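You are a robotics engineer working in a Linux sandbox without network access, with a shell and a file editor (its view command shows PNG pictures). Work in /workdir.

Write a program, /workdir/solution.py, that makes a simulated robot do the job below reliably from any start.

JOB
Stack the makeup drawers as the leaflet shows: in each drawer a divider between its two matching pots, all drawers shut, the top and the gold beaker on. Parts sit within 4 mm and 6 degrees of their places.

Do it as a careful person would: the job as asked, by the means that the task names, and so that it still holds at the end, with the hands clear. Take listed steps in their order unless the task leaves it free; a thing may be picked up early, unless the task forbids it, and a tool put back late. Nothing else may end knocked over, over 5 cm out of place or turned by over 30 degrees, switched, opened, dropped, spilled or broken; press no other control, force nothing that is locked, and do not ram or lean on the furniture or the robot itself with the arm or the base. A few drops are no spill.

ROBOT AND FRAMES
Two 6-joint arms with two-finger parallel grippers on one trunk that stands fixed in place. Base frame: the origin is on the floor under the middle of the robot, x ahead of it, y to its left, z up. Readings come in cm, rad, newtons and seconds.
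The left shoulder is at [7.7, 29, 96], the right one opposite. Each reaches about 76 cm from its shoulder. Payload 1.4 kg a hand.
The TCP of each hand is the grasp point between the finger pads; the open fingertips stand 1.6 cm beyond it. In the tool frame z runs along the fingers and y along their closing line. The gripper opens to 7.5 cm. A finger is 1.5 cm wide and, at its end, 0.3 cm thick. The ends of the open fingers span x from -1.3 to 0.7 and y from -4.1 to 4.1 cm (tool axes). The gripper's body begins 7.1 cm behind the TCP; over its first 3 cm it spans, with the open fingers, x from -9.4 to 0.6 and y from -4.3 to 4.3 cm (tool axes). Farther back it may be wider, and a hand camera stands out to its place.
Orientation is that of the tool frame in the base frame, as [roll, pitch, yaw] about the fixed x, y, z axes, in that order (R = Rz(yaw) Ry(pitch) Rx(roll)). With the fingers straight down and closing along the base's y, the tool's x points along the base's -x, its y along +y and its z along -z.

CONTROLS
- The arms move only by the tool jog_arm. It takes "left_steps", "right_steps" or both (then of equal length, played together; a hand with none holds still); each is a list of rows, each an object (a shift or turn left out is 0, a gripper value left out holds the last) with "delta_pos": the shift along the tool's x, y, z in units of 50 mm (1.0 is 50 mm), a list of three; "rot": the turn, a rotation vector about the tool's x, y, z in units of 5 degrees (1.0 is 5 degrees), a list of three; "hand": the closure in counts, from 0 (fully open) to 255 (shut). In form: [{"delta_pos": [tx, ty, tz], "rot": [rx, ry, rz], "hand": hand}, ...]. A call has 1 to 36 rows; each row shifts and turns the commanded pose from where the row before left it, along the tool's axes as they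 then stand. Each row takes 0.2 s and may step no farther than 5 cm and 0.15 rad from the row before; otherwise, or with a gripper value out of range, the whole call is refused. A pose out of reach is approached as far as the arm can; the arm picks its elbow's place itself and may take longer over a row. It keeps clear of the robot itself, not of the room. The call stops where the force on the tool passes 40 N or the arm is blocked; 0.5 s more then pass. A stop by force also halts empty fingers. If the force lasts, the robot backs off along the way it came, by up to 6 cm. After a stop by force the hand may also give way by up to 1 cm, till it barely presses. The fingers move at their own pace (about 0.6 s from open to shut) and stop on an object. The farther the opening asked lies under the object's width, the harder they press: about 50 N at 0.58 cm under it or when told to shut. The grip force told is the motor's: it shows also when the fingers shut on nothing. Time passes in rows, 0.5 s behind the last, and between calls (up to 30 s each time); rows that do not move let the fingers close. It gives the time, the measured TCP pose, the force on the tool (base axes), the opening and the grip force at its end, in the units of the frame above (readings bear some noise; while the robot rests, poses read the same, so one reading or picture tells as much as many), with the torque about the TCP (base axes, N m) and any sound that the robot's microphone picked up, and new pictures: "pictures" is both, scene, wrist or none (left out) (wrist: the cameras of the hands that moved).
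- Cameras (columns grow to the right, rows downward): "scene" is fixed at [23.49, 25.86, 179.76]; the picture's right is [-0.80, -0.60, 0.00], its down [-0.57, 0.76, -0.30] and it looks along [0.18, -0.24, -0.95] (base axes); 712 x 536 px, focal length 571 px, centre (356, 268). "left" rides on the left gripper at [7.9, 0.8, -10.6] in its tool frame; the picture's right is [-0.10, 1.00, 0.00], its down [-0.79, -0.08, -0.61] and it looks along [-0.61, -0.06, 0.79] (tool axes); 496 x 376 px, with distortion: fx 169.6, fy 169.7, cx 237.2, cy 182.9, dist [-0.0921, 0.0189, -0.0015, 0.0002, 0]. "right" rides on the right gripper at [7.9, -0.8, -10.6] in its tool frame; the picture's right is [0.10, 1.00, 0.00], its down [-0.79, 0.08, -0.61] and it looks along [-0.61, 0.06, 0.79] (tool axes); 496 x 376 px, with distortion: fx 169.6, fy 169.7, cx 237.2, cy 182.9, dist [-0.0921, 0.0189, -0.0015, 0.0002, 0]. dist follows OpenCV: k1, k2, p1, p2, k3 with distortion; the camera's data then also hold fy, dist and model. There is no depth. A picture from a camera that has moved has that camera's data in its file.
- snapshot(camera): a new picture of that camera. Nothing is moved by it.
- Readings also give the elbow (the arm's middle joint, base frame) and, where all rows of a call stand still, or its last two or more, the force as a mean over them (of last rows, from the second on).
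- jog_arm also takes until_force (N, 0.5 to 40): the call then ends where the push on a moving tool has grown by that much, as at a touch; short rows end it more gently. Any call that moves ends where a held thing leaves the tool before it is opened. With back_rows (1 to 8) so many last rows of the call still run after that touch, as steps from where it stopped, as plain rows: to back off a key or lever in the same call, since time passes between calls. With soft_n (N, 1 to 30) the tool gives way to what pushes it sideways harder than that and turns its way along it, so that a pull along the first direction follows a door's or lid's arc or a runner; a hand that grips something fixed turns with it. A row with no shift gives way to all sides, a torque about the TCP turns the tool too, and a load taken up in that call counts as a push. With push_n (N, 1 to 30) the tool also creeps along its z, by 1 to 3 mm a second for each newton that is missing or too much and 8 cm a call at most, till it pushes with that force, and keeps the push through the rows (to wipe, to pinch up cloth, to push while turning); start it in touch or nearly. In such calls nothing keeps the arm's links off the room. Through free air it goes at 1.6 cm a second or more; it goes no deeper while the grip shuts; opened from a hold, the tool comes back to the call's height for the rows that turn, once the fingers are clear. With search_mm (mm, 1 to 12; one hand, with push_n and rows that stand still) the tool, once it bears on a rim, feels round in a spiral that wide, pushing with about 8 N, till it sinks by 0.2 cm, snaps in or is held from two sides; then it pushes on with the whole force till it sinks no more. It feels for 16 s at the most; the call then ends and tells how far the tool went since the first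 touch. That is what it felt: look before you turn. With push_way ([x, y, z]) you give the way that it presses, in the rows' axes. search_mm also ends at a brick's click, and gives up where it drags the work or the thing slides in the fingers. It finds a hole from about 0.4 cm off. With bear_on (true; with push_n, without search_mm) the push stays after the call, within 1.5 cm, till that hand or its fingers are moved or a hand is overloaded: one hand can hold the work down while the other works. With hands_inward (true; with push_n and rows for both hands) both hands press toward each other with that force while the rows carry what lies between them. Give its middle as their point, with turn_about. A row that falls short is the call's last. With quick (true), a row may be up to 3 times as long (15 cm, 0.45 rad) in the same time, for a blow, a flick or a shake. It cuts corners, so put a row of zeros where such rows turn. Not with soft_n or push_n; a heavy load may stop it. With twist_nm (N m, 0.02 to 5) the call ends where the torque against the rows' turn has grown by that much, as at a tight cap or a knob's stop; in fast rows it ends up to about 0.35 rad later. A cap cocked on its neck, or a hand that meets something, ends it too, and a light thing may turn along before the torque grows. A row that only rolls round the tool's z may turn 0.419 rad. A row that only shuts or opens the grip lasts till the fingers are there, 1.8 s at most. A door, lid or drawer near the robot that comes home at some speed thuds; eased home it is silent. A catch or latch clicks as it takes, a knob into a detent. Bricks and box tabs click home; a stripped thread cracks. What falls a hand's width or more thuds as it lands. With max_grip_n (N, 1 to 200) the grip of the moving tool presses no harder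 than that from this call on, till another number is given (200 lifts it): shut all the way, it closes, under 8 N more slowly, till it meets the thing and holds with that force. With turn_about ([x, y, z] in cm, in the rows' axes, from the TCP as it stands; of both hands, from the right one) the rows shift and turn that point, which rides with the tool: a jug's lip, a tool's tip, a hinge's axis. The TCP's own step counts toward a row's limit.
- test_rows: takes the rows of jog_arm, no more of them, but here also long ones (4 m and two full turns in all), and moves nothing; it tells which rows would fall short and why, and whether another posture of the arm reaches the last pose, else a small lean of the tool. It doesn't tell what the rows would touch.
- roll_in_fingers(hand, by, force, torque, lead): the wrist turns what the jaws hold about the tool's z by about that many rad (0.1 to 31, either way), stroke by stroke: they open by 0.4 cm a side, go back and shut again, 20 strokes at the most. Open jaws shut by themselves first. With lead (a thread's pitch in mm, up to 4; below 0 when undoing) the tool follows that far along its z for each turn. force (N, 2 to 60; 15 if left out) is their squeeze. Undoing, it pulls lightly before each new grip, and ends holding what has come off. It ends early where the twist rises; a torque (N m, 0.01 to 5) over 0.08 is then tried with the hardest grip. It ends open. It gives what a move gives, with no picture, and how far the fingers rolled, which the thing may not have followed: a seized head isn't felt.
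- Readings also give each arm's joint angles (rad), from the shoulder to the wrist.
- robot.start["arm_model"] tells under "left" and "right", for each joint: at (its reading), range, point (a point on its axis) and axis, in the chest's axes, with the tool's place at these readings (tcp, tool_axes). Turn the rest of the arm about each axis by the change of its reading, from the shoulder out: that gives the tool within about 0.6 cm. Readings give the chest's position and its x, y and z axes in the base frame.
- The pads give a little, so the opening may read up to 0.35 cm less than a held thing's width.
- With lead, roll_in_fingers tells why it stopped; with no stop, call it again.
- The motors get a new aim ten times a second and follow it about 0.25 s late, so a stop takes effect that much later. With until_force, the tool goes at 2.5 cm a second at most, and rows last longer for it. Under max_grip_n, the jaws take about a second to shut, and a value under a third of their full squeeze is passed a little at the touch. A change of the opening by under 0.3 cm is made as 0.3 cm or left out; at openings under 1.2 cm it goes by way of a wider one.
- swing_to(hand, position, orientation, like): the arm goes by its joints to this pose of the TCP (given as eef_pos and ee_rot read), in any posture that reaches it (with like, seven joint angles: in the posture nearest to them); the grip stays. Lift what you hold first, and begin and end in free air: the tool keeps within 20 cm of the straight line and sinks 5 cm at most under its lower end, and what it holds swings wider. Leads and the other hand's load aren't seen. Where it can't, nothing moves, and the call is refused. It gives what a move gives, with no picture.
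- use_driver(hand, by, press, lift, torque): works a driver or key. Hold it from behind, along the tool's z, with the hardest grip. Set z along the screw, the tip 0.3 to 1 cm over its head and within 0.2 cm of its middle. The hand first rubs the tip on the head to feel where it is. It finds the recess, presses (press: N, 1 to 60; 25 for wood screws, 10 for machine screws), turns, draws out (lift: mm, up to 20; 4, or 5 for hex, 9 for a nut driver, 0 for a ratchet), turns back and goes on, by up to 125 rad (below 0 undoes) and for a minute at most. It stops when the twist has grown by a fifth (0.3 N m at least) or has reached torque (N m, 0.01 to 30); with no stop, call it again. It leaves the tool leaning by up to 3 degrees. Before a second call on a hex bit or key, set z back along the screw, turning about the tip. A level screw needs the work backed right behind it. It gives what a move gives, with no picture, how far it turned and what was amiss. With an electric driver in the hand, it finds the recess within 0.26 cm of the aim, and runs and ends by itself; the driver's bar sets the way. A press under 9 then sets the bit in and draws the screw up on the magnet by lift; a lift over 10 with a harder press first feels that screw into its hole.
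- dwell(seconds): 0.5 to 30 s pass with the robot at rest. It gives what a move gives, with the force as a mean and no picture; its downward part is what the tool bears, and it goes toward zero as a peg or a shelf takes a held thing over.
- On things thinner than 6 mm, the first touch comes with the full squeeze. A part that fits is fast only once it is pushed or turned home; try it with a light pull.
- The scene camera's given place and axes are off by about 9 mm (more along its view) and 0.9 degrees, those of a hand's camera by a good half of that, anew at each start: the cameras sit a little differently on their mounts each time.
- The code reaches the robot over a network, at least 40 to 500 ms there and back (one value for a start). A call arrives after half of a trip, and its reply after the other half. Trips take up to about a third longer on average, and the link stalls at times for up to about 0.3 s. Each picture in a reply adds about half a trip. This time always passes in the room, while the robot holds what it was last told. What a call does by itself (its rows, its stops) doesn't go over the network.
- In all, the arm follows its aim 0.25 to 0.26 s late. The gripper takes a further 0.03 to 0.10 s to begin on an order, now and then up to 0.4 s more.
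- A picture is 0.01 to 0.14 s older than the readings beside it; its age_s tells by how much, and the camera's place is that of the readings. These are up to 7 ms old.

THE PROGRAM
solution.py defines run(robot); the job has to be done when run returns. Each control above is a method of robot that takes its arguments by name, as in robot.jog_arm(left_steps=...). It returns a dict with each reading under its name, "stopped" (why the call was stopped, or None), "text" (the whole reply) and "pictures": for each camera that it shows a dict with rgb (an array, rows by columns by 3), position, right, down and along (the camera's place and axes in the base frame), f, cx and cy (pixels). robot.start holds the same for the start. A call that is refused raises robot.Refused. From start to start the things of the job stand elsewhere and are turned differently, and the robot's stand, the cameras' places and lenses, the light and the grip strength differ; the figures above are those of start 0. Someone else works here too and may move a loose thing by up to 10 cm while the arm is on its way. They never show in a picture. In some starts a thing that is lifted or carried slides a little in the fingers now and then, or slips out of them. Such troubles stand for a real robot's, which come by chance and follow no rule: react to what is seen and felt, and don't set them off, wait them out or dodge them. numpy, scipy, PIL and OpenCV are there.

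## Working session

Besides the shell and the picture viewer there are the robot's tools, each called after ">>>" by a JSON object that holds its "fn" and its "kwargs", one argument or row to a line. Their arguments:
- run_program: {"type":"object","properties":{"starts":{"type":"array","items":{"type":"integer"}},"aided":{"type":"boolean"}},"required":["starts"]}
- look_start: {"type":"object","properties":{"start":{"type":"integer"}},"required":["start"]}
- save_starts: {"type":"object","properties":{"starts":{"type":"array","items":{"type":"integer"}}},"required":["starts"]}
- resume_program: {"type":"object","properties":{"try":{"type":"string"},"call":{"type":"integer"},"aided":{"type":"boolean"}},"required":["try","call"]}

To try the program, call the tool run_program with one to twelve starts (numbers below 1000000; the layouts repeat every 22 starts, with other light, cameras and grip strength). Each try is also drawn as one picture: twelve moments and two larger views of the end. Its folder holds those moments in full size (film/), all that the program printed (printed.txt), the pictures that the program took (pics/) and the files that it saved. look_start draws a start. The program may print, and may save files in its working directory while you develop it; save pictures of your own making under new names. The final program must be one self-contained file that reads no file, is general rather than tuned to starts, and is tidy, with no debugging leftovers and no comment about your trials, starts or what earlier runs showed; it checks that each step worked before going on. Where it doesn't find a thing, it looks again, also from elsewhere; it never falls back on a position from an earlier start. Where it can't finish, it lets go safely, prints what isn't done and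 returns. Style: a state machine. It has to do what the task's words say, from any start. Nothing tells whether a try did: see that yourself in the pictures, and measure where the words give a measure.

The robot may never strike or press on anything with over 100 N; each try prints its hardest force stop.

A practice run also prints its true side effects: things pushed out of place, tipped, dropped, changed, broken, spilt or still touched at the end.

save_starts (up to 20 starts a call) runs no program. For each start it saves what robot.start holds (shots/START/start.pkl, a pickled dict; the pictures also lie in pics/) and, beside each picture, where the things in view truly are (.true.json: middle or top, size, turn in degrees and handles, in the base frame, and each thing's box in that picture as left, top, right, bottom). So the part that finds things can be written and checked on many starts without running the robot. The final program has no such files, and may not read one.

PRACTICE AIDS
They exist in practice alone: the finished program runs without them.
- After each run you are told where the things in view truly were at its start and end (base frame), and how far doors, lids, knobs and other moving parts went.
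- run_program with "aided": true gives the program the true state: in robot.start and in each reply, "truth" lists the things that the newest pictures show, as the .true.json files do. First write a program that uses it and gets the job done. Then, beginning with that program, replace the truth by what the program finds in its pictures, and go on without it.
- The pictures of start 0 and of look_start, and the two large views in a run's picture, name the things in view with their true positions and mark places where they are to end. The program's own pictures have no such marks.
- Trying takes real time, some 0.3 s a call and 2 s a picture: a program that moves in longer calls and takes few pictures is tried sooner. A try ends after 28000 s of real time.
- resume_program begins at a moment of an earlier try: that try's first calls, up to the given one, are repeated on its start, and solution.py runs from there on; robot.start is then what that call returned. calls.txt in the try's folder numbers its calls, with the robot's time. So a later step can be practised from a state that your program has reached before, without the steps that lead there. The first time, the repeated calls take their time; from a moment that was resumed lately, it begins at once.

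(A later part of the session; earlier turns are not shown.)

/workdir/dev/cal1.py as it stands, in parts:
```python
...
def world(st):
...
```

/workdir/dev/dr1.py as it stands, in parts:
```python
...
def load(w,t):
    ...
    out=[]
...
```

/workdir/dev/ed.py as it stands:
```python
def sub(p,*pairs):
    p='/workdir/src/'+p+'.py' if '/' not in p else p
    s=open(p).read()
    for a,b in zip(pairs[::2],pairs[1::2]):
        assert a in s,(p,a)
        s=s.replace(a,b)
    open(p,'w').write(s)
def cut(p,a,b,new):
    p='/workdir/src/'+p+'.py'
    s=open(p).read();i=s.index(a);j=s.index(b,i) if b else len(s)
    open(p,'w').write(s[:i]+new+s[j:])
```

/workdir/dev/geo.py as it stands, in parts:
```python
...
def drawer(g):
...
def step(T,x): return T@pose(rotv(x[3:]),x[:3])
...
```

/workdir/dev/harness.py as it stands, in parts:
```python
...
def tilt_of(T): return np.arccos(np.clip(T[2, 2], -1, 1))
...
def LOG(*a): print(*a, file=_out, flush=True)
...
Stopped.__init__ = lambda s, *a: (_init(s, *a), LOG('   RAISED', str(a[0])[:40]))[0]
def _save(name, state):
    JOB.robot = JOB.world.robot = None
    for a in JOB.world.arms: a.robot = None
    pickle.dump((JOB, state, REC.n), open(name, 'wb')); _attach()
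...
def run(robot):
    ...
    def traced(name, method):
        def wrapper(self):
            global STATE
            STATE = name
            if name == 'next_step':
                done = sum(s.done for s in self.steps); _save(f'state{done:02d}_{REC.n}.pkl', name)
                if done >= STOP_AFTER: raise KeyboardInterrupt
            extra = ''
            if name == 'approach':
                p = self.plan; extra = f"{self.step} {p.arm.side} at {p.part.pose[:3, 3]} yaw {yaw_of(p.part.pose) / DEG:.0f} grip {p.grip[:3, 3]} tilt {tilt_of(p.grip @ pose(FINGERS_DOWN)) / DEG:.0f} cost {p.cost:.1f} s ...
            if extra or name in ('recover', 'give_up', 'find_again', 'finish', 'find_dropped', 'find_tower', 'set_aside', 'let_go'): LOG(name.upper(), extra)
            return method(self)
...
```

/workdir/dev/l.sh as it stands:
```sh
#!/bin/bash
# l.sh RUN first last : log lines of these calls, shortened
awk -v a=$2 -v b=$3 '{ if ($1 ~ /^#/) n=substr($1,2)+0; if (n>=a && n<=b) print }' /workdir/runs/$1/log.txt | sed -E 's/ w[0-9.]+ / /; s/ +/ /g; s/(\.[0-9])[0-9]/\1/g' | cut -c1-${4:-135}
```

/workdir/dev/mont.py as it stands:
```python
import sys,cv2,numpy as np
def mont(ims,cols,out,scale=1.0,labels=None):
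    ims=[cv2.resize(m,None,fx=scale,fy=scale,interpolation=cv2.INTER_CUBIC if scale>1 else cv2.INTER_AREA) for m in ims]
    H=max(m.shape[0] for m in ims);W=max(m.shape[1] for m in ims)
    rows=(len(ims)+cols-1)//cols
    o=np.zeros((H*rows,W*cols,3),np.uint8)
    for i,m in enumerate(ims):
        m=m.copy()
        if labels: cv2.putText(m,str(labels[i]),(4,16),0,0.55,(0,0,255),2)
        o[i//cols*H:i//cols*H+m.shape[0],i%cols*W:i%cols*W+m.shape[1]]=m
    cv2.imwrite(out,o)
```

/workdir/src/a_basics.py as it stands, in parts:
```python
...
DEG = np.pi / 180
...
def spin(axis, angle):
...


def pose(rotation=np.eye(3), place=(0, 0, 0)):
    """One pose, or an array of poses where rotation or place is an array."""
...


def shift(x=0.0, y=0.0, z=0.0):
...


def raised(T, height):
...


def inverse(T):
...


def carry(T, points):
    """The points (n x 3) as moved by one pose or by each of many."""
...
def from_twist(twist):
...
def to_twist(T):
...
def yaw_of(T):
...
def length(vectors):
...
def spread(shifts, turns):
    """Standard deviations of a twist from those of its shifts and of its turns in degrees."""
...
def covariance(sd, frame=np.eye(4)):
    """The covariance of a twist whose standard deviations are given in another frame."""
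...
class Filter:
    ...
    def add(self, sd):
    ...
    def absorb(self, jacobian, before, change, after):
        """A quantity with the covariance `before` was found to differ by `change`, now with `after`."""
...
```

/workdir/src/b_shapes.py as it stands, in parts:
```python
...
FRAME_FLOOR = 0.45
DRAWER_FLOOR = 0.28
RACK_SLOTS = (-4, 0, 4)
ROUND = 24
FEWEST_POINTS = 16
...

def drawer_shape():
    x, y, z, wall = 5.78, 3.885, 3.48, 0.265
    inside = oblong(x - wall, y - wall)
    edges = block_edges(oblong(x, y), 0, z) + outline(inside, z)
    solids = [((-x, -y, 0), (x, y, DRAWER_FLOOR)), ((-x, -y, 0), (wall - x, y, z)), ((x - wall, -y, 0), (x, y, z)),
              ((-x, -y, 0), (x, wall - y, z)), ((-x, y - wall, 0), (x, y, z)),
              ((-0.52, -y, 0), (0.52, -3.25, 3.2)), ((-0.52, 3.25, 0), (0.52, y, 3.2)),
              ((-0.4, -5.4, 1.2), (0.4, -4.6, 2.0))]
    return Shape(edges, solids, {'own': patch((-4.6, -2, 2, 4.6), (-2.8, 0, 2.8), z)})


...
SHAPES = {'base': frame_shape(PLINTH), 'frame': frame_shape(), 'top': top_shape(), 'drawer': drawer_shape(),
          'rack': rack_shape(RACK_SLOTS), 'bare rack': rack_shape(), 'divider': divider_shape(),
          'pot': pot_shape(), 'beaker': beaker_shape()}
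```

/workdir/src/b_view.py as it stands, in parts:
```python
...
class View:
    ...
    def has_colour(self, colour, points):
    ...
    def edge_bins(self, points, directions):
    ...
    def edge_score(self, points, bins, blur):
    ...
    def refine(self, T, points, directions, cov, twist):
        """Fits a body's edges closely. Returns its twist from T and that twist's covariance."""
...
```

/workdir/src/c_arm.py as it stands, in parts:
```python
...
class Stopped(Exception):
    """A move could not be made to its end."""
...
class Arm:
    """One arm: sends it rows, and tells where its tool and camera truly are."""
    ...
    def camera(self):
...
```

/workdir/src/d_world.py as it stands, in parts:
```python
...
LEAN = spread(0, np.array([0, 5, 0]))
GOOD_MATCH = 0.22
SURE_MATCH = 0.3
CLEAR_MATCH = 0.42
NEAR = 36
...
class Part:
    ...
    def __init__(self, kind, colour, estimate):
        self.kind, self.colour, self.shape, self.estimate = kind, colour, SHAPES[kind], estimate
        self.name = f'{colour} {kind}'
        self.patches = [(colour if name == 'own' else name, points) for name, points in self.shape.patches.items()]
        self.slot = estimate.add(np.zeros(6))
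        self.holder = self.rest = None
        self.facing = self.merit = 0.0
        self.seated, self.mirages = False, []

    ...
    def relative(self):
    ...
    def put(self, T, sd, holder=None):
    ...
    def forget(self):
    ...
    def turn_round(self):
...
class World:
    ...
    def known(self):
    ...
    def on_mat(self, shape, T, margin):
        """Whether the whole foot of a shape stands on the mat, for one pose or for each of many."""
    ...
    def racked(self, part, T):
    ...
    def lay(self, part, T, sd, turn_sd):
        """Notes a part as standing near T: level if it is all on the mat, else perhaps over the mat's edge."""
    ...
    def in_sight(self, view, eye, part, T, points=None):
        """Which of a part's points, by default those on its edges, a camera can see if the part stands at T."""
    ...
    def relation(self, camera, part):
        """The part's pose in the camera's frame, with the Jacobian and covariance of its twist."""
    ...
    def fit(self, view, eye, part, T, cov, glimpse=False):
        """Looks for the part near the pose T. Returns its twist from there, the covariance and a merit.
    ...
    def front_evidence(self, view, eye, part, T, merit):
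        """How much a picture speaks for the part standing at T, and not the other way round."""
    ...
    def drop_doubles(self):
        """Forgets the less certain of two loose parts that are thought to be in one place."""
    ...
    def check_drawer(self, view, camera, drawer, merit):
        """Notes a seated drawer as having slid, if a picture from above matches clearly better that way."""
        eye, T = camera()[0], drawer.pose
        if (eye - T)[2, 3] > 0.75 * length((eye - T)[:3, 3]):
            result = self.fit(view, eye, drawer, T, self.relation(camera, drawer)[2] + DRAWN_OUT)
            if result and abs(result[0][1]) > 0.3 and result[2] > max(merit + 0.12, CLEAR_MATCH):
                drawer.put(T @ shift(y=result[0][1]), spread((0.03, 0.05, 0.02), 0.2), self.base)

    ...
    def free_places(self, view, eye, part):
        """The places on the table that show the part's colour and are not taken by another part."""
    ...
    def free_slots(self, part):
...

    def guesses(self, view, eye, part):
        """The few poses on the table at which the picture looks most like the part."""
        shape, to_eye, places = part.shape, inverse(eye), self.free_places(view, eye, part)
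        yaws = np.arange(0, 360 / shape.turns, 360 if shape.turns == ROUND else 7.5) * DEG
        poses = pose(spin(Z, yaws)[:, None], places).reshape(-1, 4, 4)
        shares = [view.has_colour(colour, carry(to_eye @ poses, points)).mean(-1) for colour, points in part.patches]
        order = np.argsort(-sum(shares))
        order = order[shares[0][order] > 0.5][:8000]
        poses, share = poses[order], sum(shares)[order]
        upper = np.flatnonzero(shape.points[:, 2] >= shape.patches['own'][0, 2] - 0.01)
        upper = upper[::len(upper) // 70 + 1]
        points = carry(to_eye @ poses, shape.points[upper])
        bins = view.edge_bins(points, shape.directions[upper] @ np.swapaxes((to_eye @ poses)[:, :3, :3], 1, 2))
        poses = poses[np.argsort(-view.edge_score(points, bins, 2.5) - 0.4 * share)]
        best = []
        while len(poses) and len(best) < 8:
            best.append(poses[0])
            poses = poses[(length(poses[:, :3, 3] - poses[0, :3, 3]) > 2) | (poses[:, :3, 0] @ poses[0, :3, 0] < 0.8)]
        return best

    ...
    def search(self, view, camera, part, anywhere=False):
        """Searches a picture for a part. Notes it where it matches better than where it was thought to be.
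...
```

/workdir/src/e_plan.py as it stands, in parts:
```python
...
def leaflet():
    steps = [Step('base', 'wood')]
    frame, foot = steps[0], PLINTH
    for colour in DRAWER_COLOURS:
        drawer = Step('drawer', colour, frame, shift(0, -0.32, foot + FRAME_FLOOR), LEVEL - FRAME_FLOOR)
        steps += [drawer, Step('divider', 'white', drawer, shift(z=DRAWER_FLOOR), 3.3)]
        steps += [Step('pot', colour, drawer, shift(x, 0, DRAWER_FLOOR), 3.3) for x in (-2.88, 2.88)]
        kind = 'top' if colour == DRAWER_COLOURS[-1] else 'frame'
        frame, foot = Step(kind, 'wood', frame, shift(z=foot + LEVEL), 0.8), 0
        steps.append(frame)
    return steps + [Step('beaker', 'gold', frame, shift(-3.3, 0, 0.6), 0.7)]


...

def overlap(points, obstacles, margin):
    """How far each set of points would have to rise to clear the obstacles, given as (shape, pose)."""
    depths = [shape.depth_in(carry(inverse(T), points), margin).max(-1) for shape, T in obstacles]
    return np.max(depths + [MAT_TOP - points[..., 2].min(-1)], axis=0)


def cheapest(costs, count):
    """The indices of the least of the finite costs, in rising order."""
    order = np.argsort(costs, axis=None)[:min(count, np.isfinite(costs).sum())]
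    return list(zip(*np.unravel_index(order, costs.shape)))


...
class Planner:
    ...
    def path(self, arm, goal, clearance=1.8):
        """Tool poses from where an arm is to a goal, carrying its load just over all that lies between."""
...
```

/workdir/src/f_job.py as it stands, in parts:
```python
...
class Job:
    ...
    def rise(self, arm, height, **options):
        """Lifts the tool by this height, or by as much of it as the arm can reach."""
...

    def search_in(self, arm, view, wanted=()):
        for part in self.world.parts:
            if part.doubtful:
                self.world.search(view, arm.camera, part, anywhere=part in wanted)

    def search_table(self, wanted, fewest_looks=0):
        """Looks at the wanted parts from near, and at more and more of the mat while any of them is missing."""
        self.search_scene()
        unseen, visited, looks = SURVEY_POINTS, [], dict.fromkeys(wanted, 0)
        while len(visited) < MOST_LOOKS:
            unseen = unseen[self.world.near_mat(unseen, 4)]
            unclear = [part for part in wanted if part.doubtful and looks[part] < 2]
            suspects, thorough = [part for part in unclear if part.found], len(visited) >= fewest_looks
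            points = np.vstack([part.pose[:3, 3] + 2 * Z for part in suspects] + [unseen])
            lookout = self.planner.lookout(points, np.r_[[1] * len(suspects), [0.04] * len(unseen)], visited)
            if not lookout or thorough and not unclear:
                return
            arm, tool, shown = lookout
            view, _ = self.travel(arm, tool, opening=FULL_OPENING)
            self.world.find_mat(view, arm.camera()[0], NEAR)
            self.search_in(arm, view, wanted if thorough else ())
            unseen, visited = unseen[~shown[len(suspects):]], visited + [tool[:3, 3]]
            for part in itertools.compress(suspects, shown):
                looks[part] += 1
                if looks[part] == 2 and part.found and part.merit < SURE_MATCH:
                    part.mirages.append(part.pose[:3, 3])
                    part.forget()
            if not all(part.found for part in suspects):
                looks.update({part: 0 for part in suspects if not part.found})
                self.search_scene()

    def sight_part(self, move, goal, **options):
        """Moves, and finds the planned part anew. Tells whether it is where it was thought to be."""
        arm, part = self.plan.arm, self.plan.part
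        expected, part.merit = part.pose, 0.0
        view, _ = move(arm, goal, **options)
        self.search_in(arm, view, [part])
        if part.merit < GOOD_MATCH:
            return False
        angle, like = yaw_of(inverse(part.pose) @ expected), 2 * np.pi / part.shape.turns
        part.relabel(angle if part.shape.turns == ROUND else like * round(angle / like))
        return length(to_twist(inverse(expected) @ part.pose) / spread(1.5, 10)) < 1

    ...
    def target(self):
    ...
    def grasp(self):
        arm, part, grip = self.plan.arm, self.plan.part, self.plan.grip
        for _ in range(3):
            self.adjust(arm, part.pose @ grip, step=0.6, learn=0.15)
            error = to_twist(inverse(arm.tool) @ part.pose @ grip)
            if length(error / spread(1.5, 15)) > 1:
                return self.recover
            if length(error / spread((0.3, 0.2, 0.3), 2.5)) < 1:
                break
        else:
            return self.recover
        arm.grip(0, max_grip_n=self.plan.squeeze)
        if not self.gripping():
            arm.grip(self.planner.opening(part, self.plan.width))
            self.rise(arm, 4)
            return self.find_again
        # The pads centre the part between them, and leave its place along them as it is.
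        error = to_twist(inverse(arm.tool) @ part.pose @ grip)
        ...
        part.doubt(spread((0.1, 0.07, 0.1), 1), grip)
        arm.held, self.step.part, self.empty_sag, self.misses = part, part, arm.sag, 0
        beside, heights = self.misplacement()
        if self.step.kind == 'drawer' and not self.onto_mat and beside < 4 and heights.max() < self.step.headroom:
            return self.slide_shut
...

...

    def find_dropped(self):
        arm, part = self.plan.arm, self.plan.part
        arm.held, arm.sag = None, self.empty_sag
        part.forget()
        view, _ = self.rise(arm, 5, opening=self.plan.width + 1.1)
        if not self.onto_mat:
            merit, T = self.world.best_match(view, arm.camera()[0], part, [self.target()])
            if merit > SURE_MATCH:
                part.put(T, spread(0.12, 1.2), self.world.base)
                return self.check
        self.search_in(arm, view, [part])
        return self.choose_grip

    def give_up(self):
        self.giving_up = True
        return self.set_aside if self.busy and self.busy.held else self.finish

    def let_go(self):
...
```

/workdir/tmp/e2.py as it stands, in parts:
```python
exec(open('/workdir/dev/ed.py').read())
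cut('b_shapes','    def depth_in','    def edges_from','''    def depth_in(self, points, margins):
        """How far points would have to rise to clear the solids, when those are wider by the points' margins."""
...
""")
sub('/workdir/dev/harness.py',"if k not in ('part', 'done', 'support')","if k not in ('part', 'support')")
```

```bash
cd /workdir/dev; python3 - <<'E'
exec(open('/workdir/dev/lib.py').read())
TR=pickle.load(open('/workdir/runs/021_start157/trace.pkl','rb'))[0]
last=None
for t in TR:
    a=[(T[:2,3].round().tolist()) for k,c,T,h in t['parts'] if k=='frame'][-1:]
    if last is None or length(np.array(a)-last).max()>2: print(t['n'],t['tag'],t['eye'][:3,3].round(),a)
    last=np.array(a)
E
./l.sh 021_start157 76 92 140
```

```text
4 survey [39.  6. 96.] [[32.0, 16.0]]
117 approach [32. -3. 88.] [[25.0, -36.0]]
147 find_again [ 28.  25. 100.] [[32.0, 16.0]]
153 bring [ 44.  27. 100.] [[52.0, 18.0]]
 #76 seat l Fz0 off0.2 P@g 0.2 -0.6 2.9/-0.2 0.1 0.2 TRUE 0.2 -0.2 4.7 135 t1 | dr53 po*69
 #77 seat l Fz0 off0.2 P@g -1.2 -0.3 -0.1/-0.2 0.4 -0.2 TRUE -0.8 0.0 1.7 135 t1 | dr50 po*67
 #79 release l Fz-1 off-0.6 P@g -0.9 -0.3 -0.2/-0.4 -0.4 -0.2 TRUE -0.8 0.0 0.7 135 t0 | dr59 po*64
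APPROACH wood frame at 6 cm left at [39.4 33.2 74.8] yaw -102 grip [0.6 3.9 3.3] tilt 19 cost 0.3 spot None
 #80 approac l Fz0 off0.1 T@g 1.6 2.8 55.9/0.0 0.2 -0.6 | ba50 fr*56
 #81 approac l Fz2 off0.2 T@g -0.3 -0.6 34.3/0.0 -0.3 0.2 | fr*57 ba46
 #82 grasp l Fz1 off0.2 T@g -0.6 -0.2 0.3/-0.2 -0.0 0.2 | fr*54 ba46
 #84 lift l Fz-3 off-0.6 P@g 91.3 -183.1 -25.7/0.3 -0.7 62.2 hand 0.7 -0.1 -0.4/-0.3 0.8 0.3 TRUE 88.8 -183.6 -26.0 62 t0 | fr*51 ba48
 #85 bring l Fz-1 off-0.1 P@g 0.8 -1.6 26.2/-0.2 -0.3 0.1 hand 0.7 -0.1 -0.6/-0.2 0.5 0.2 TRUE -0.6 -1.9 26.0 -0 t0 | fr*60 ba56
 #86 line_up l Fz0 off-0.0 P@g 0.2 -0.6 16.7/-0.1 -0.0 0.1 TRUE -1.2 -0.7 16.0 -0 t0 | fr*61 ba59
 #87 line_up l Fz-1 off-0.1 P@g 0.3 -0.4 10.2/-0.1 -0.1 0.1 TRUE -1.2 -0.7 10.0 -0 t0 | fr*62 ba61
 #88 enter l Fz2 off0.3 P@g 0.6 0.3 0.0/0.0 -0.1 -0.0 TRUE 0.0 0.0 0.0 -0 t0 | fr*57 ba63
 #90 release l Fz-0 off-0.5 P@g 0.7 0.2 0.0/-0.1 -0.3 0.0 TRUE 0.0 0.0 0.0 -0 t0 | fr*52 ba54
APPROACH blue drawer at 6 cm left at [52.4 36.1 74.8] yaw -90 grip [-2.0 -3.7 2.8] tilt 19 cost 0.3 spot None
 #91 approac l Fz0 off0.1 T@g 0.3 2.6 54.9/0.4 0.3 -0.4 | dr*51
 #92 approac l Fz0 off0.3 T@g 0.3 0.5 33.8/0.2 -0.0 0.1 | dr*47
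```

```bash
cd /workdir/dev; ./l.sh 021_start157 112 119 140; python3 show.py 021_start157 6 117 144 z1
```

```text
 #112 enter l Fz1 off0.1 P@g 0.2 1.6 6.9/-0.1 0.0 0.2 TRUE 1.2 -0.0 8.7 -0 t0 | dr55
 #113 seat l Fz2 off0.4 P@g -0.9 2.1 -0.3/-0.0 0.2 0.0 TRUE 0.3 0.2 1.7 -0 t0 | dr58
 #115 release l Fz-1 off-0.6 P@g -1.0 2.1 -0.5/0.0 0.2 0.1 TRUE 0.3 0.2 0.7 -0 t0 | dr55 di*54 fr15
APPROACH blue pot at 7 cm left at [ 39.3 -11.9 74.8] yaw 134 grip [0.6 0. 2.6] tilt 19 cost 0.4 spot None
 #116 approac l Fz0 off0.1 T@g -0.1 -0.9 54.7/-0.3 -0.3 -0.2 | po*62
 #117 approac l Fz1 off0.2 T@g 0.0 0.0 34.1/0.1 0.3 0.2 | po*-0 be31
APPROACH blue pot at 7 cm left at [ 37.4 -14.3 74.8] yaw 119 grip [0.6 0. 2.6] tilt 19 cost 0.5 spot None
 #118 approac l Fz-0 off-0.0 T@g 0.0 -1.9 53.3/-0.1 -0.2 0.5 | po*62
 #119 approac l Fz0 off0.1 T@g 0.4 0.9 33.4/0.1 0.1 -0.7 | po*61
```

View /workdir/tmp/s.png

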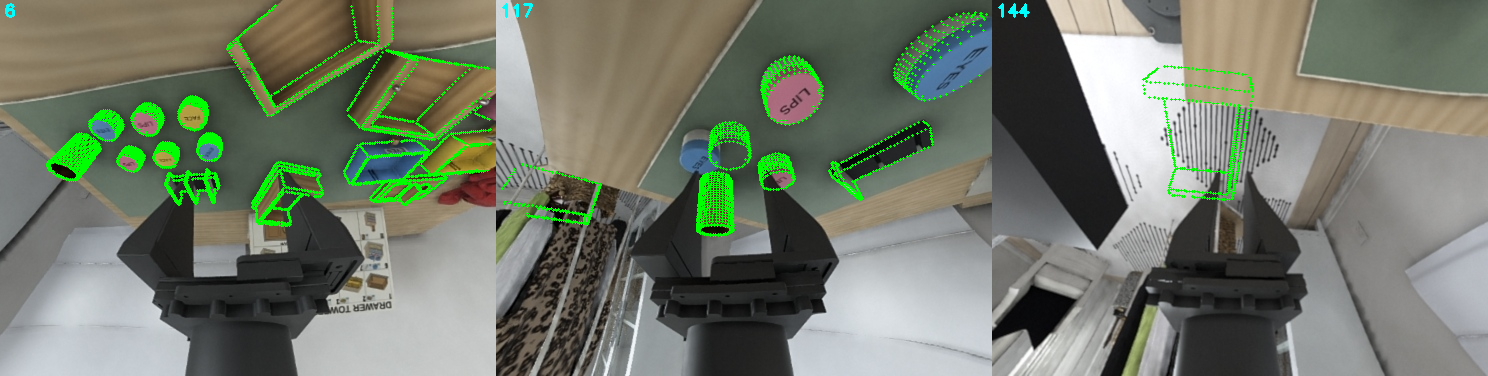

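```bash
cd /workdir/dev; cat > /tmp/e.py <<'E'
exec(open('/workdir/dev/ed.py').read())
cut('f_job', "    def search_in(self, arm, view, wanted=()):", "    def search_table(", '''    def search_in(self, arm, view, parts, wanted):
        for part in parts:
            if part.doubtful:
                self.world.search(view, arm.camera, part, anywhere=part in wanted)

''')
sub('f_job', "self.search_in(arm, view, wanted if thorough else ())", "self.search_in(arm, view, self.world.parts, wanted if thorough else ())",
"""        self.search_in(arm, view, [part])
        if part.merit < GOOD_MATCH:""", """        self.search_in(arm, view, [other for other in self.world.parts if other is part or not other.found], [part])
        if part.merit < GOOD_MATCH:""",
"""        self.search_in(arm, view, [part])
        return self.choose_grip""", """        self.world.search(view, arm.camera, part, anywhere=True)
        return self.choose_grip""",
"""            if length(error / spread(1.5, 15)) > 1:
                return self.recover
""", """            if part.merit < NO_MATCH:
                self.rise(arm, 4)
                return self.approach
            if length(error / spread(1.5, 15)) > 1:
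                return self.recover
""")
sub('d_world', "GOOD_MATCH = 0.22\n", "NO_MATCH = 0.08\nGOOD_MATCH = 0.22\n",
"drawer.put(T @ shift(y=result[0][1]), spread((0.03, 0.05, 0.02), 0.2), self.base)",
"""along = min(result[0][1], DRAWER_SHUT - drawer.relative[1, 3])
                drawer.put(T @ shift(y=along), spread((0.03, 0.05, 0.02), 0.2), self.base)""")
sub('b_shapes', "DRAWER_FLOOR = 0.28\n", "DRAWER_FLOOR = 0.28\nDRAWER_SHUT = -0.32\n")
sub('e_plan', "shift(0, -0.32, foot + FRAME_FLOOR)", "shift(0, DRAWER_SHUT, foot + FRAME_FLOOR)")
E
python3 /tmp/e.py; cat > drops.py <<'E'
exec(open('/workdir/dev/lib.py').read())
for run in sorted(sum([glob.glob('/workdir/runs/'+a) for a in sys.argv[1:]],[])):
    if not os.path.exists(run+'/trace.pkl'): continue
    TR,calls=pickle.load(open(run+'/trace.pkl','rb'))
    for i,(n,name,k,r) in enumerate(calls):
        if r.get('stopped') and 'left the tool' in r['stopped']:
            s='left' if 'left_steps' in k else 'right'
            g=[c for c in calls[:i] if c[2].get('max_grip_n')][-1]; t=[t for t in TR if t['n']<n][-1]; kinds=[p[0] for p in t['parts'] if p[3]]
            a=[t for t in TR if t['n']>n][:3]
            held=kinds[0] if kinds else min(t['parts'],key=lambda p:length(p[2][:3,3]+2*Z-g[3][s+'_eef_pos']))[0]
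            aft=[(x['centre'],x['tilt']) for t in a for x in t['truth'] or [] if x['name'].endswith(held) and length(np.array(x['centre'][:2])-r[s+'_eef_pos'][:2])<12][:1]
            print(run[-12:],n,held,'calls after grip',n-g[0],'dt %.1f'%(r['t']-g[3]['t']),'moved',(np.array(r[s+'_eef_pos'])-g[3][s+'_eef_pos']).round(1),r['stopped'][11:17],'/',len(k[s+'_steps']),aft)
E
python3 drops.py '01[1-9]*' '02*'
```

```text
013_start116 24 base calls after grip 2 dt 7.8 moved [-6.1  3.6  5.2] row 18 / 23 [([51.3, -2.4, 78.1], 0)]
015_start111 218 top calls after grip 1 dt 3.3 moved [-0.2  0.   3.4] row 9  / 9 [([62.3, 33.5, 76.7], 0)]
016_start120 125 drawer calls after grip 21 dt 92.1 moved [-22.8   4.4  -0.3] row 3  / 22 [([28.2, 16.7, 75.8], 0)]
021_start150 241 beaker calls after grip 2 dt 5.6 moved [5.4 7.3 7.3] row 9  / 31 []
021_start155 35 drawer calls after grip 1 dt 3.2 moved [-0.1  0.   3.5] row 9  / 9 [([49.7, 32.7, 76.6], 0)]
```

```bash
cd /workdir/dev; cat > /tmp/e.py <<'E'
exec(open('/workdir/dev/ed.py').read())
cut('d_world', "    def guesses(self, view, eye, part):", None, '''    def standing_poses(self, view, eye, part):
        yaws = np.arange(0, 360 / part.shape.turns, 360 if part.shape.turns == ROUND else 7.5) * DEG
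        return pose(spin(Z, yaws)[:, None], self.free_places(view, eye, part)).reshape(-1, 4, 4)

    def fallen_poses(self, view, part):
        """Random poses in which a part may have come to rest, on the mat or on others. The beaker may lie."""
        shape, (*places, tilts, yaws) = part.shape, view.random.normal(size=(4, 30000))
        headings = view.random.uniform(0, 2 * np.pi, len(yaws))
        scatter, tilts, yaws = 2.5, 18 * DEG * tilts, yaw_of(part.fell_from) + 12 * DEG * yaws - headings
        if part.kind == 'beaker':
            scatter, tilts, yaws = 7, tilts / 4 + np.pi / 2 * (places[0] % 0.1 > 0.02), 0
        poses = pose(spin(Z, headings) @ spin(X, tilts) @ spin(Z, yaws),
                     part.fell_from[:3, 3] + scatter * np.c_[(*places, 0 * tilts)])
        others = [(other.shape, other.pose) for other in self.known()
                  if other is not part and length((other.pose - part.fell_from)[:2, 3]) < 20]
        hull = np.vstack([shape.underside, shape.foot + shape.size[2] * Z])
        return raised(poses, overlap(carry(poses, hull), others, 0.5))

    def guesses(self, view, eye, part, poses, lowest):
        """The few of the poses at which the picture shows the part's colours, and its edges above some height."""
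        shape, to_eye = part.shape, inverse(eye)
        shares = [view.has_colour(colour, carry(to_eye @ poses, points)).mean(-1) for colour, points in part.patches]
        order = np.argsort(-sum(shares))
        order = order[shares[0][order] > 0.5][:8000]
        poses, share = poses[order], sum(shares)[order]
        upper = np.flatnonzero(shape.points[:, 2] >= lowest - 0.01)
        upper = upper[::len(upper) // 70 + 1]
        points = carry(to_eye @ poses, shape.points[upper])
        bins = view.edge_bins(points, shape.directions[upper] @ np.swapaxes((to_eye @ poses)[:, :3, :3], 1, 2))
        poses = poses[np.argsort(-view.edge_score(points, bins, 2.5) - 0.4 * share)]
        best = []
        while len(poses) and len(best) < 8:
            best.append(poses[0])
            poses = poses[(length(poses[:, :3, 3] - poses[0, :3, 3]) > 2) | (poses[:, :3, 0] @ poses[0, :3, 0] < 0.8)]
        return best

    def best_match(self, view, eye, part, guesses, doubt=None):
        results = [(0, None)]
        for T in guesses:
            tilt = 1 if self.on_mat(part.shape, T, 0.3) else 4
            usual = spread((0.35, 0.35, 0.6), np.r_[tilt, tilt, 4]) + self.racked(part, T) * LEAN
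            result = self.fit(view, eye, part, T, covariance(usual if doubt is None else doubt))
            if result:
                results.append((result[2], T @ from_twist(result[0])))
        return max(results, key=lambda result: result[0])

    def search(self, view, camera, part, anywhere=False):
        """Searches a picture for a part. Notes it where it matches better than where it was thought to be.

        Dividers are looked for in the rack, and anywhere else only on request.
        """
        eye, least = camera()[0], max(CLEAR_MATCH, part.merit + 0.05) if part.found else SURE_MATCH
        if part is self.rack and not any(other.kind == 'divider' for other in self.known()):
            part.shape = SHAPES['rack']
        merit, T = self.best_match(view, eye, part, self.free_slots(part))
        if part.kind != 'divider' or anywhere and merit < least:
            least = max(least, CLEAR_MATCH * (part.kind == 'divider'))
            poses, top = self.standing_poses(view, eye, part), part.shape.patches['own'][0, 2]
            merit, T = self.best_match(view, eye, part, self.guesses(view, eye, part, poses, top))
        if part is self.rack:
            part.shape = SHAPES['bare rack']
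        fallen = False
        if part.fell_from is not None and length((part.fell_from - eye)[:3, 3]) < NEAR:
            guesses = self.guesses(view, eye, part, self.fallen_poses(view, part), 0)
            result = self.best_match(view, eye, part, guesses, spread(0.8, 6))
            fallen = result[0] > max(merit + 0.05, CLEAR_MATCH - 0.05)
            merit, T = result if fallen else (merit, T)
        seen = merit >= least and self.in_sight(view, eye, part, T)
        if np.sum(seen) < FEWEST_POINTS:
            return False
        if fallen:
            part.put(T, spread(1, 5))
        else:
            self.lay(part, T, 2.5, 10)
        relative, jacobian, cov = self.relation(camera, part)
        self.estimate.absorb(jacobian, cov, *view.refine(relative, part.shape.points[seen], part.shape.directions[seen],
                                                         cov, to_twist(inverse(part.pose) @ T)))
        # What was seen only from afar still has to be seen from near.
        part.merit = min(merit, 0.36 if length(T[:3, 3] - eye[:3, 3]) > NEAR else 1)
        part.facing = 0.5 * self.front_evidence(view, eye, part, T, merit) if part.shape.turns == 1 else 0.0
        if part.facing < 0:
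            part.turn_round()
        self.drop_doubles()
        return part.found
''')
sub('d_world', "        self.holder = self.rest = None\n", "        self.holder = self.rest = self.fell_from = None\n")
s=open('/workdir/src/e_plan.py').read(); i=s.index('def overlap('); j=s.index('def cheapest(')
ov=s[i:j]; open('/workdir/src/e_plan.py','w').write(s[:i]+s[j:])
sub('b_shapes', "def drawer_shape():", ov+"def drawer_shape():")
cut('f_job', "    def find_dropped(self):", "    def give_up(self):", '''    def find_dropped(self):
        arm, part = self.plan.arm, self.plan.part
        arm.held, arm.sag, part.fell_from = None, self.empty_sag, part.pose
        part.forget()
        view, _ = self.rise(arm, 5, opening=self.plan.width + 1.1)
        if not self.onto_mat:
            merit, T = self.world.best_match(view, arm.camera()[0], part, [self.target()])
            if merit > SURE_MATCH:
                part.put(T, spread(0.12, 1.2), self.world.base)
                return self.check
        if not self.world.search(view, arm.camera, part, anywhere=True):
            self.world.lay(part, part.fell_from, 1, 5)
        if part.doubtful:
            self.search_table([part])
        return self.choose_grip

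''')
sub('f_job', "        arm.held, self.step.part, self.empty_sag, self.misses = part, part, arm.sag, 0\n",
 "        arm.held = self.step.part = part\n        part.fell_from, self.empty_sag, self.misses = None, arm.sag, 0\n")
sub('/workdir/dev/harness.py', "def _save(name, state):", '''if DROPS:
    _leaflet = leaflet
    leaflet = lambda: [s for s in _leaflet() if s.kind not in ('pot', 'divider')]
    _play = Arm.play; _dropped = set(); _rng = np.random.default_rng()
    def _play2(self, aims, **o):
        if STATE == 'bring' and self.held and self.held not in _dropped and self.held.kind in DROPS:
            _dropped.add(self.held); k = int(_rng.integers(4, min(20, len(aims) - 2))); jog = REC.r.jog_arm; LOG('FORCED_DROP', k, len(aims))
            def hack(**kw):
                kw[self.side + '_steps'][k]['hand'] = int(255 * max(0, 1 - (self.opening + 1.5) / 7.5)); return jog(**kw)
            REC.jog_arm = lambda **kw: (hack(**kw), setattr(REC, 'n', REC.n + 1))[0]
            try: _play(self, aims[:k + 3])
            finally: del REC.jog_arm
            raise Stopped('forced drop')
        return _play(self, aims, **o)
    Arm.play = _play2
def _save(name, state):''', "                p = self.plan; extra = f\"{self.step} {p.arm.side} at {p.part.pose[:3, 3]} yaw", "                p = self.plan; extra = f\"{self.step} {p.arm.side} at {p.part.pose[:3, 3]} lean {tilt_of(p.part.pose) / DEG:.0f} yaw")
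E
python3 /tmp/e.py; cat build.sh; cat digest.py | head -30
```

```text
#!/bin/bash
# build.sh            -> final program;  build.sh dev [stop_after] [state.pkl] -> with the logging harness
cd /workdir; cat src/*.py > solution.py
if [ "$1" = dev ]; then cat dev/harness.py >> solution.py; echo "STOP_AFTER = ${2:-99}; RESUME = '${3}'" >> solution.py; fi
python -c "import solution"
# one line per step of each log
import sys,glob,re
for f in sorted(sum([glob.glob(f'/workdir/runs/{a}/log.txt') for a in sys.argv[1:]],[])):
    out=[];last=None;L=open(f).read().split('\n')
    for l in L:
        w=l.split()
        if not w: continue
        if w[0]=='APPROACH':
            k=w[2][:3]+w[4]+w[6][0].upper()+('(spot)' if 'spot None' not in l else '');out.append(('\n   ' if w[2] in('frame','top') and last!=w[2] else ' ')+k+':');last=w[2]
        elif w[0][0]=='#':
            s=w[1];out.append(dict(survey='v',approac='a',grasp='g',lift='u',bring='b',stand_o='m',line_up='l',enter='e',seat='s',back_ou='X',release='r',slide_s='p',check='c').get(s,'?'))
            m=re.search(r'TRUE (\S+) (\S+) (\S+) (\S+) t(\d+)',l)
            if s=='release' and m and (max(abs(float(m[1])),abs(float(m[2])))>3.1 or abs(float(m[3]))>2.5 or int(m[5])>1): out.append(f'<{m[1]},{m[2]},{m[3]},t{m[5]}>')
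        elif w[0] in('STOPPED','SOUND','RAISED'): out.append(f'[{l.strip()[:110]}]')
        elif w[0].isupper(): out.append(f' {w[0]} ')
        elif w[0]=='end': out.append(' '+l[4:].replace('array',''))
        elif 'Error' in w[0]: out.append(l)
    print(f.split('/')[-2],''.join(out))
```

```bash
cd /workdir/dev; cat > /tmp/e.py <<'E'
exec(open('/workdir/dev/ed.py').read())
cut('d_world', "        shape, (*places, tilts, yaws) = part.shape", "        others = [(other.shape, other.pose) for other in self.known()\n                  if other is not part and length((other.pose - part.fell", '''        shape, (xs, ys, tilts, yaws) = part.shape, view.random.normal(size=(4, 30000))
        headings = view.random.uniform(0, 2 * np.pi, len(xs))
        scatter, tilts, yaws = 2.5, 18 * DEG * tilts, yaw_of(part.fell_from) + 12 * DEG * yaws - headings
        if part.kind == 'beaker':
            scatter, tilts, yaws = 7, np.pi / 2 + tilts / 4, 0
        poses = pose(spin(Z, headings) @ spin(X, tilts) @ spin(Z, yaws),
                     part.fell_from[:3, 3] + scatter * np.c_[xs, ys, 0 * xs])
''')
sub('/workdir/dev/build.sh', "cat dev/harness.py >> solution.py;", "echo \"DROPS = '$DROPS'.split()\" >> solution.py; cat dev/harness.py >> solution.py;")
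E
python3 /tmp/e.py; DROPS="base drawer frame top beaker" ./build.sh dev
```

```text
(no output)
```

>>> {"fn": "run_program", "kwargs": {
  "starts": [163,164,165,166],
  "aided": true
}}

```text
start 163: the program ran to its end; ended at 1112 s after 237 calls; force stops 0; side effects: none; picture: runs/022_start163/film.png
truly, at the start (base frame, cm): drawer tower base middle [59.1, -3.7, 78.1], turned -125.0 degrees; makeup drawer middle [51.7, 35.8, 76.6], turned -90.0 degrees; drawer divider middle [55.7, -16.7, 76.7], turned -90.0 degrees; face balm pot middle [39.7, -15.6, 76.1], turned -90.0 degrees; face balm pot middle [46.7, -22.7, 76.1], turned -90.0 degrees; stacking frame middle [64.9, 18.2, 77.5], turned -90.0 degrees; makeup drawer middle [52.4, 18.3, 76.6], turned -90.0 degrees; drawer divider middle [55.7, -20.7, 76.7], turned -90.0 degrees; eye shadow pot middle [39.6, -29.6, 76.1], turned -90.0 degrees; eye shadow pot middle [48.5, -16.9, 76.1], turned 1.0 degrees; stacking frame middle [33.8, 14.0, 77.3], turned -91.0 degrees; makeup drawer middle [39.9, 35.9, 76.6], turned -90.0 degrees; drawer divider middle [55.7, -24.7, 76.7], turned -90.0 degrees; lip balm pot middle [41.3, -21.4, 76.1], turned -169.0 degrees; lip balm pot middle [46.6, -29.7, 76.1], turned -90.0 degrees; tower top middle [65.0, 35.7, 76.7], turned -90.0 degrees
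truly, at the end (base frame, cm): drawer tower base middle [45.9, -1.6, 78.1], turned -105.0 degrees; makeup drawer middle [44.9, -1.3, 78.3], turned -105.0 degrees; drawer divider middle [55.7, -16.7, 76.7], turned -90.0 degrees; face balm pot middle [39.7, -15.6, 76.1], turned -90.0 degrees; face balm pot middle [46.7, -22.7, 76.1], turned -90.0 degrees; stacking frame middle [55.8, 7.8, 79.0], turned -75.0 degrees; makeup drawer middle [44.8, -1.4, 82.9], turned -105.0 degrees; drawer divider middle [55.7, -20.7, 76.7], turned -90.0 degrees; eye shadow pot middle [39.6, -29.6, 76.1], turned -90.0 degrees; eye shadow pot middle [48.5, -16.9, 76.1], turned 1.0 degrees; stacking frame middle [45.8, -1.6, 83.3], turned -105.0 degrees; makeup drawer middle [39.9, 35.9, 76.6], turned -90.0 degrees; drawer divider middle [55.7, -24.7, 76.7], turned -90.0 degrees; lip balm pot middle [41.3, -21.4, 76.1], turned -169.0 degrees; lip balm pot middle [46.6, -29.7, 76.1], turned -90.0 degrees; tower top middle [65.0, 35.7, 76.7], turned -90.0 degrees
Not done: wood frame at 10 cm, pink drawer at 11 cm, wood top at 15 cm, gold beaker at 16 cm

start 164: the program ran to its end; ended at 774 s after 210 calls; force stops 0; side effects: none; picture: runs/022_start164/film.png
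truly, at the start (base frame, cm): drawer tower base middle [50.9, -14.5, 78.1], turned 87.0 degrees; makeup drawer middle [50.3, 24.6, 76.6], turned -89.0 degrees; drawer divider middle [55.4, -27.8, 76.7], turned -89.0 degrees; face balm pot middle [39.6, -25.2, 76.1], turned -143.0 degrees; face balm pot middle [46.4, -33.9, 76.1], turned -89.0 degrees; stacking frame middle [65.0, 7.6, 77.5], turned 112.0 degrees; makeup drawer middle [51.4, 7.1, 76.6], turned -89.0 degrees; drawer divider middle [55.4, -31.8, 76.7], turned -89.0 degrees; eye shadow pot middle [39.5, -41.0, 76.1], turned -89.0 degrees; eye shadow pot middle [46.3, -26.9, 76.1], turned -89.0 degrees; stacking frame middle [34.3, 9.8, 77.5], turned -16.0 degrees; makeup drawer middle [38.4, 22.5, 76.6], turned -180.0 degrees; drawer divider middle [55.5, -35.8, 76.7], turned -89.0 degrees; lip balm pot middle [39.4, -34.0, 76.1], turned -89.0 degrees; lip balm pot middle [46.5, -40.9, 76.1], turned -89.0 degrees; tower top middle [63.6, 24.8, 76.7], turned -89.0 degrees
truly, at the end (base frame, cm): drawer tower base middle [44.4, -10.2, 78.1], turned 179.0 degrees; makeup drawer middle [44.4, -9.1, 78.3], turned 179.0 degrees; drawer divider middle [55.4, -27.8, 76.7], turned -89.0 degrees; face balm pot middle [39.6, -25.2, 76.1], turned -143.0 degrees; face balm pot middle [46.5, -33.9, 76.1], turned -89.0 degrees; stacking frame middle [44.4, -10.2, 87.9], turned -180.0 degrees; makeup drawer middle [44.3, -9.0, 82.9], turned 180.0 degrees; drawer divider middle [55.4, -31.8, 76.7], turned -89.0 degrees; eye shadow pot middle [39.6, -41.0, 76.1], turned -89.0 degrees; eye shadow pot middle [46.4, -26.9, 76.1], turned -89.0 degrees; stacking frame middle [44.3, -10.2, 83.3], turned 180.0 degrees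; makeup drawer middle [49.9, 1.3, 76.6], turned -180.0 degrees; drawer divider middle [55.5, -35.8, 76.7], turned -89.0 degrees; lip balm pot middle [39.5, -34.0, 76.1], turned -89.0 degrees; lip balm pot middle [46.6, -40.9, 76.1], turned -89.0 degrees; tower top middle [63.6, 24.8, 76.7], turned -89.0 degrees
Not done: pink drawer at 11 cm, wood top at 15 cm, gold beaker at 16 cm

start 165: the program ran to its end; ended at 870 s after 173 calls; force stops 0; side effects: none; picture: runs/022_start165/film.png
truly, at the start (base frame, cm): drawer tower base middle [33.4, 8.1, 78.0], turned 132.0 degrees; makeup drawer middle [51.2, 46.1, 76.6], turned -91.0 degrees; drawer divider middle [54.7, -6.4, 76.7], turned -91.0 degrees; face balm pot middle [38.7, -5.2, 76.1], turned -91.0 degrees; face balm pot middle [46.0, -13.0, 76.1], turned 138.0 degrees; stacking frame middle [64.2, 28.4, 77.5], turned -91.0 degrees; makeup drawer middle [51.4, 24.6, 76.6], turned 174.0 degrees; drawer divider middle [54.6, -10.4, 76.7], turned -91.0 degrees; eye shadow pot middle [38.5, -19.2, 76.1], turned -91.0 degrees; eye shadow pot middle [45.7, -5.3, 76.1], turned -91.0 degrees; stacking frame middle [39.2, 28.8, 77.5], turned -91.0 degrees; makeup drawer middle [39.4, 46.3, 76.6], turned -91.0 degrees; drawer divider middle [54.6, -14.4, 76.7], turned -91.0 degrees; lip balm pot middle [38.6, -12.2, 76.1], turned -91.0 degrees; lip balm pot middle [45.5, -19.3, 76.1], turned -91.0 degrees; tower top middle [64.5, 45.9, 76.7], turned -91.0 degrees
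truly, at the end (base frame, cm): drawer tower base middle [43.6, 7.5, 78.1], turned 180.0 degrees; makeup drawer middle [43.7, 8.5, 78.3], turned 180.0 degrees; drawer divider middle [54.7, -6.4, 76.7], turned -91.0 degrees; face balm pot middle [38.7, -5.2, 76.1], turned -91.0 degrees; face balm pot middle [46.0, -13.0, 76.1], turned 138.0 degrees; stacking frame middle [60.1, 10.5, 79.0], turned -126.0 degrees; makeup drawer middle [51.4, 24.6, 76.6], turned 174.0 degrees; drawer divider middle [54.6, -10.4, 76.7], turned -91.0 degrees; eye shadow pot middle [38.5, -19.2, 76.1], turned -91.0 degrees; eye shadow pot middle [45.7, -5.3, 76.1], turned -91.0 degrees; stacking frame middle [39.2, 28.8, 77.5], turned -91.0 degrees; makeup drawer middle [39.4, 46.3, 76.6], turned -91.0 degrees; drawer divider middle [54.6, -14.4, 76.7], turned -91.0 degrees; lip balm pot middle [38.6, -12.2, 76.1], turned -91.0 degrees; lip balm pot middle [45.5, -19.3, 76.1], turned -91.0 degrees; tower top middle [64.5, 45.9, 76.7], turned -91.0 degrees
Not done: wood frame at 6 cm, blue drawer at 6 cm, wood frame at 10 cm, pink drawer at 11 cm, wood top at 15 cm, gold beaker at 16 cm

start 166: the program ran to its end; ended at 281 s after 72 calls; force stops 0; side effects: none; picture: runs/022_start166/film.png
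truly, at the start (base frame, cm): drawer tower base middle [65.5, -7.5, 78.1], turned -96.0 degrees; makeup drawer middle [53.0, 29.5, 76.6], turned -88.0 degrees; drawer divider middle [59.0, -22.8, 76.7], turned -88.0 degrees; face balm pot middle [41.2, -23.3, 76.1], turned 47.0 degrees; face balm pot middle [50.3, -29.1, 76.1], turned -88.0 degrees; stacking frame middle [68.3, 10.6, 77.5], turned 90.0 degrees; makeup drawer middle [54.4, 12.1, 76.6], turned -88.0 degrees; drawer divider middle [59.2, -26.8, 76.7], turned -88.0 degrees; eye shadow pot middle [43.5, -36.3, 76.1], turned -88.0 degrees; eye shadow pot middle [48.1, -22.3, 76.1], turned 52.0 degrees; stacking frame middle [39.8, 14.0, 77.5], turned 30.0 degrees; makeup drawer middle [41.2, 29.1, 76.6], turned -88.0 degrees; drawer divider middle [59.3, -30.8, 76.7], turned -88.0 degrees; lip balm pot middle [43.3, -29.3, 76.1], turned -88.0 degrees; lip balm pot middle [50.5, -36.1, 76.1], turned -88.0 degrees; tower top middle [66.3, 30.0, 76.7], turned -88.0 degrees
truly, at the end (base frame, cm): drawer tower base middle [54.1, -9.1, 78.1], turned -77.0 degrees; makeup drawer middle [54.1, 26.1, 76.6], turned -89.0 degrees; drawer divider middle [59.0, -22.8, 76.7], turned -88.0 degrees; face balm pot middle [41.2, -23.3, 76.1], turned 47.0 degrees; face balm pot middle [50.3, -29.1, 76.1], turned -88.0 degrees; stacking frame middle [68.3, 10.6, 77.5], turned 90.0 degrees; makeup drawer middle [54.4, 12.0, 76.6], turned -88.0 degrees; drawer divider middle [59.2, -26.8, 76.7], turned -88.0 degrees; eye shadow pot middle [43.5, -36.3, 76.1], turned -88.0 degrees; eye shadow pot middle [48.1, -22.3, 76.1], turned 52.0 degrees; stacking frame middle [39.8, 14.0, 77.5], turned 30.0 degrees; makeup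 drawer middle [41.2, 29.1, 76.6], turned -88.0 degrees; drawer divider middle [59.3, -30.8, 76.7], turned -88.0 degrees; lip balm pot middle [43.3, -29.3, 76.1], turned -88.0 degrees; lip balm pot middle [50.5, -36.1, 76.1], turned -88.0 degrees; tower top middle [66.3, 30.0, 76.7], turned -88.0 degrees
Not done: yellow drawer at 2 cm, wood frame at 6 cm, blue drawer at 6 cm, wood frame at 10 cm, pink drawer at 11 cm, wood top at 15 cm, gold beaker at 16 cm
```

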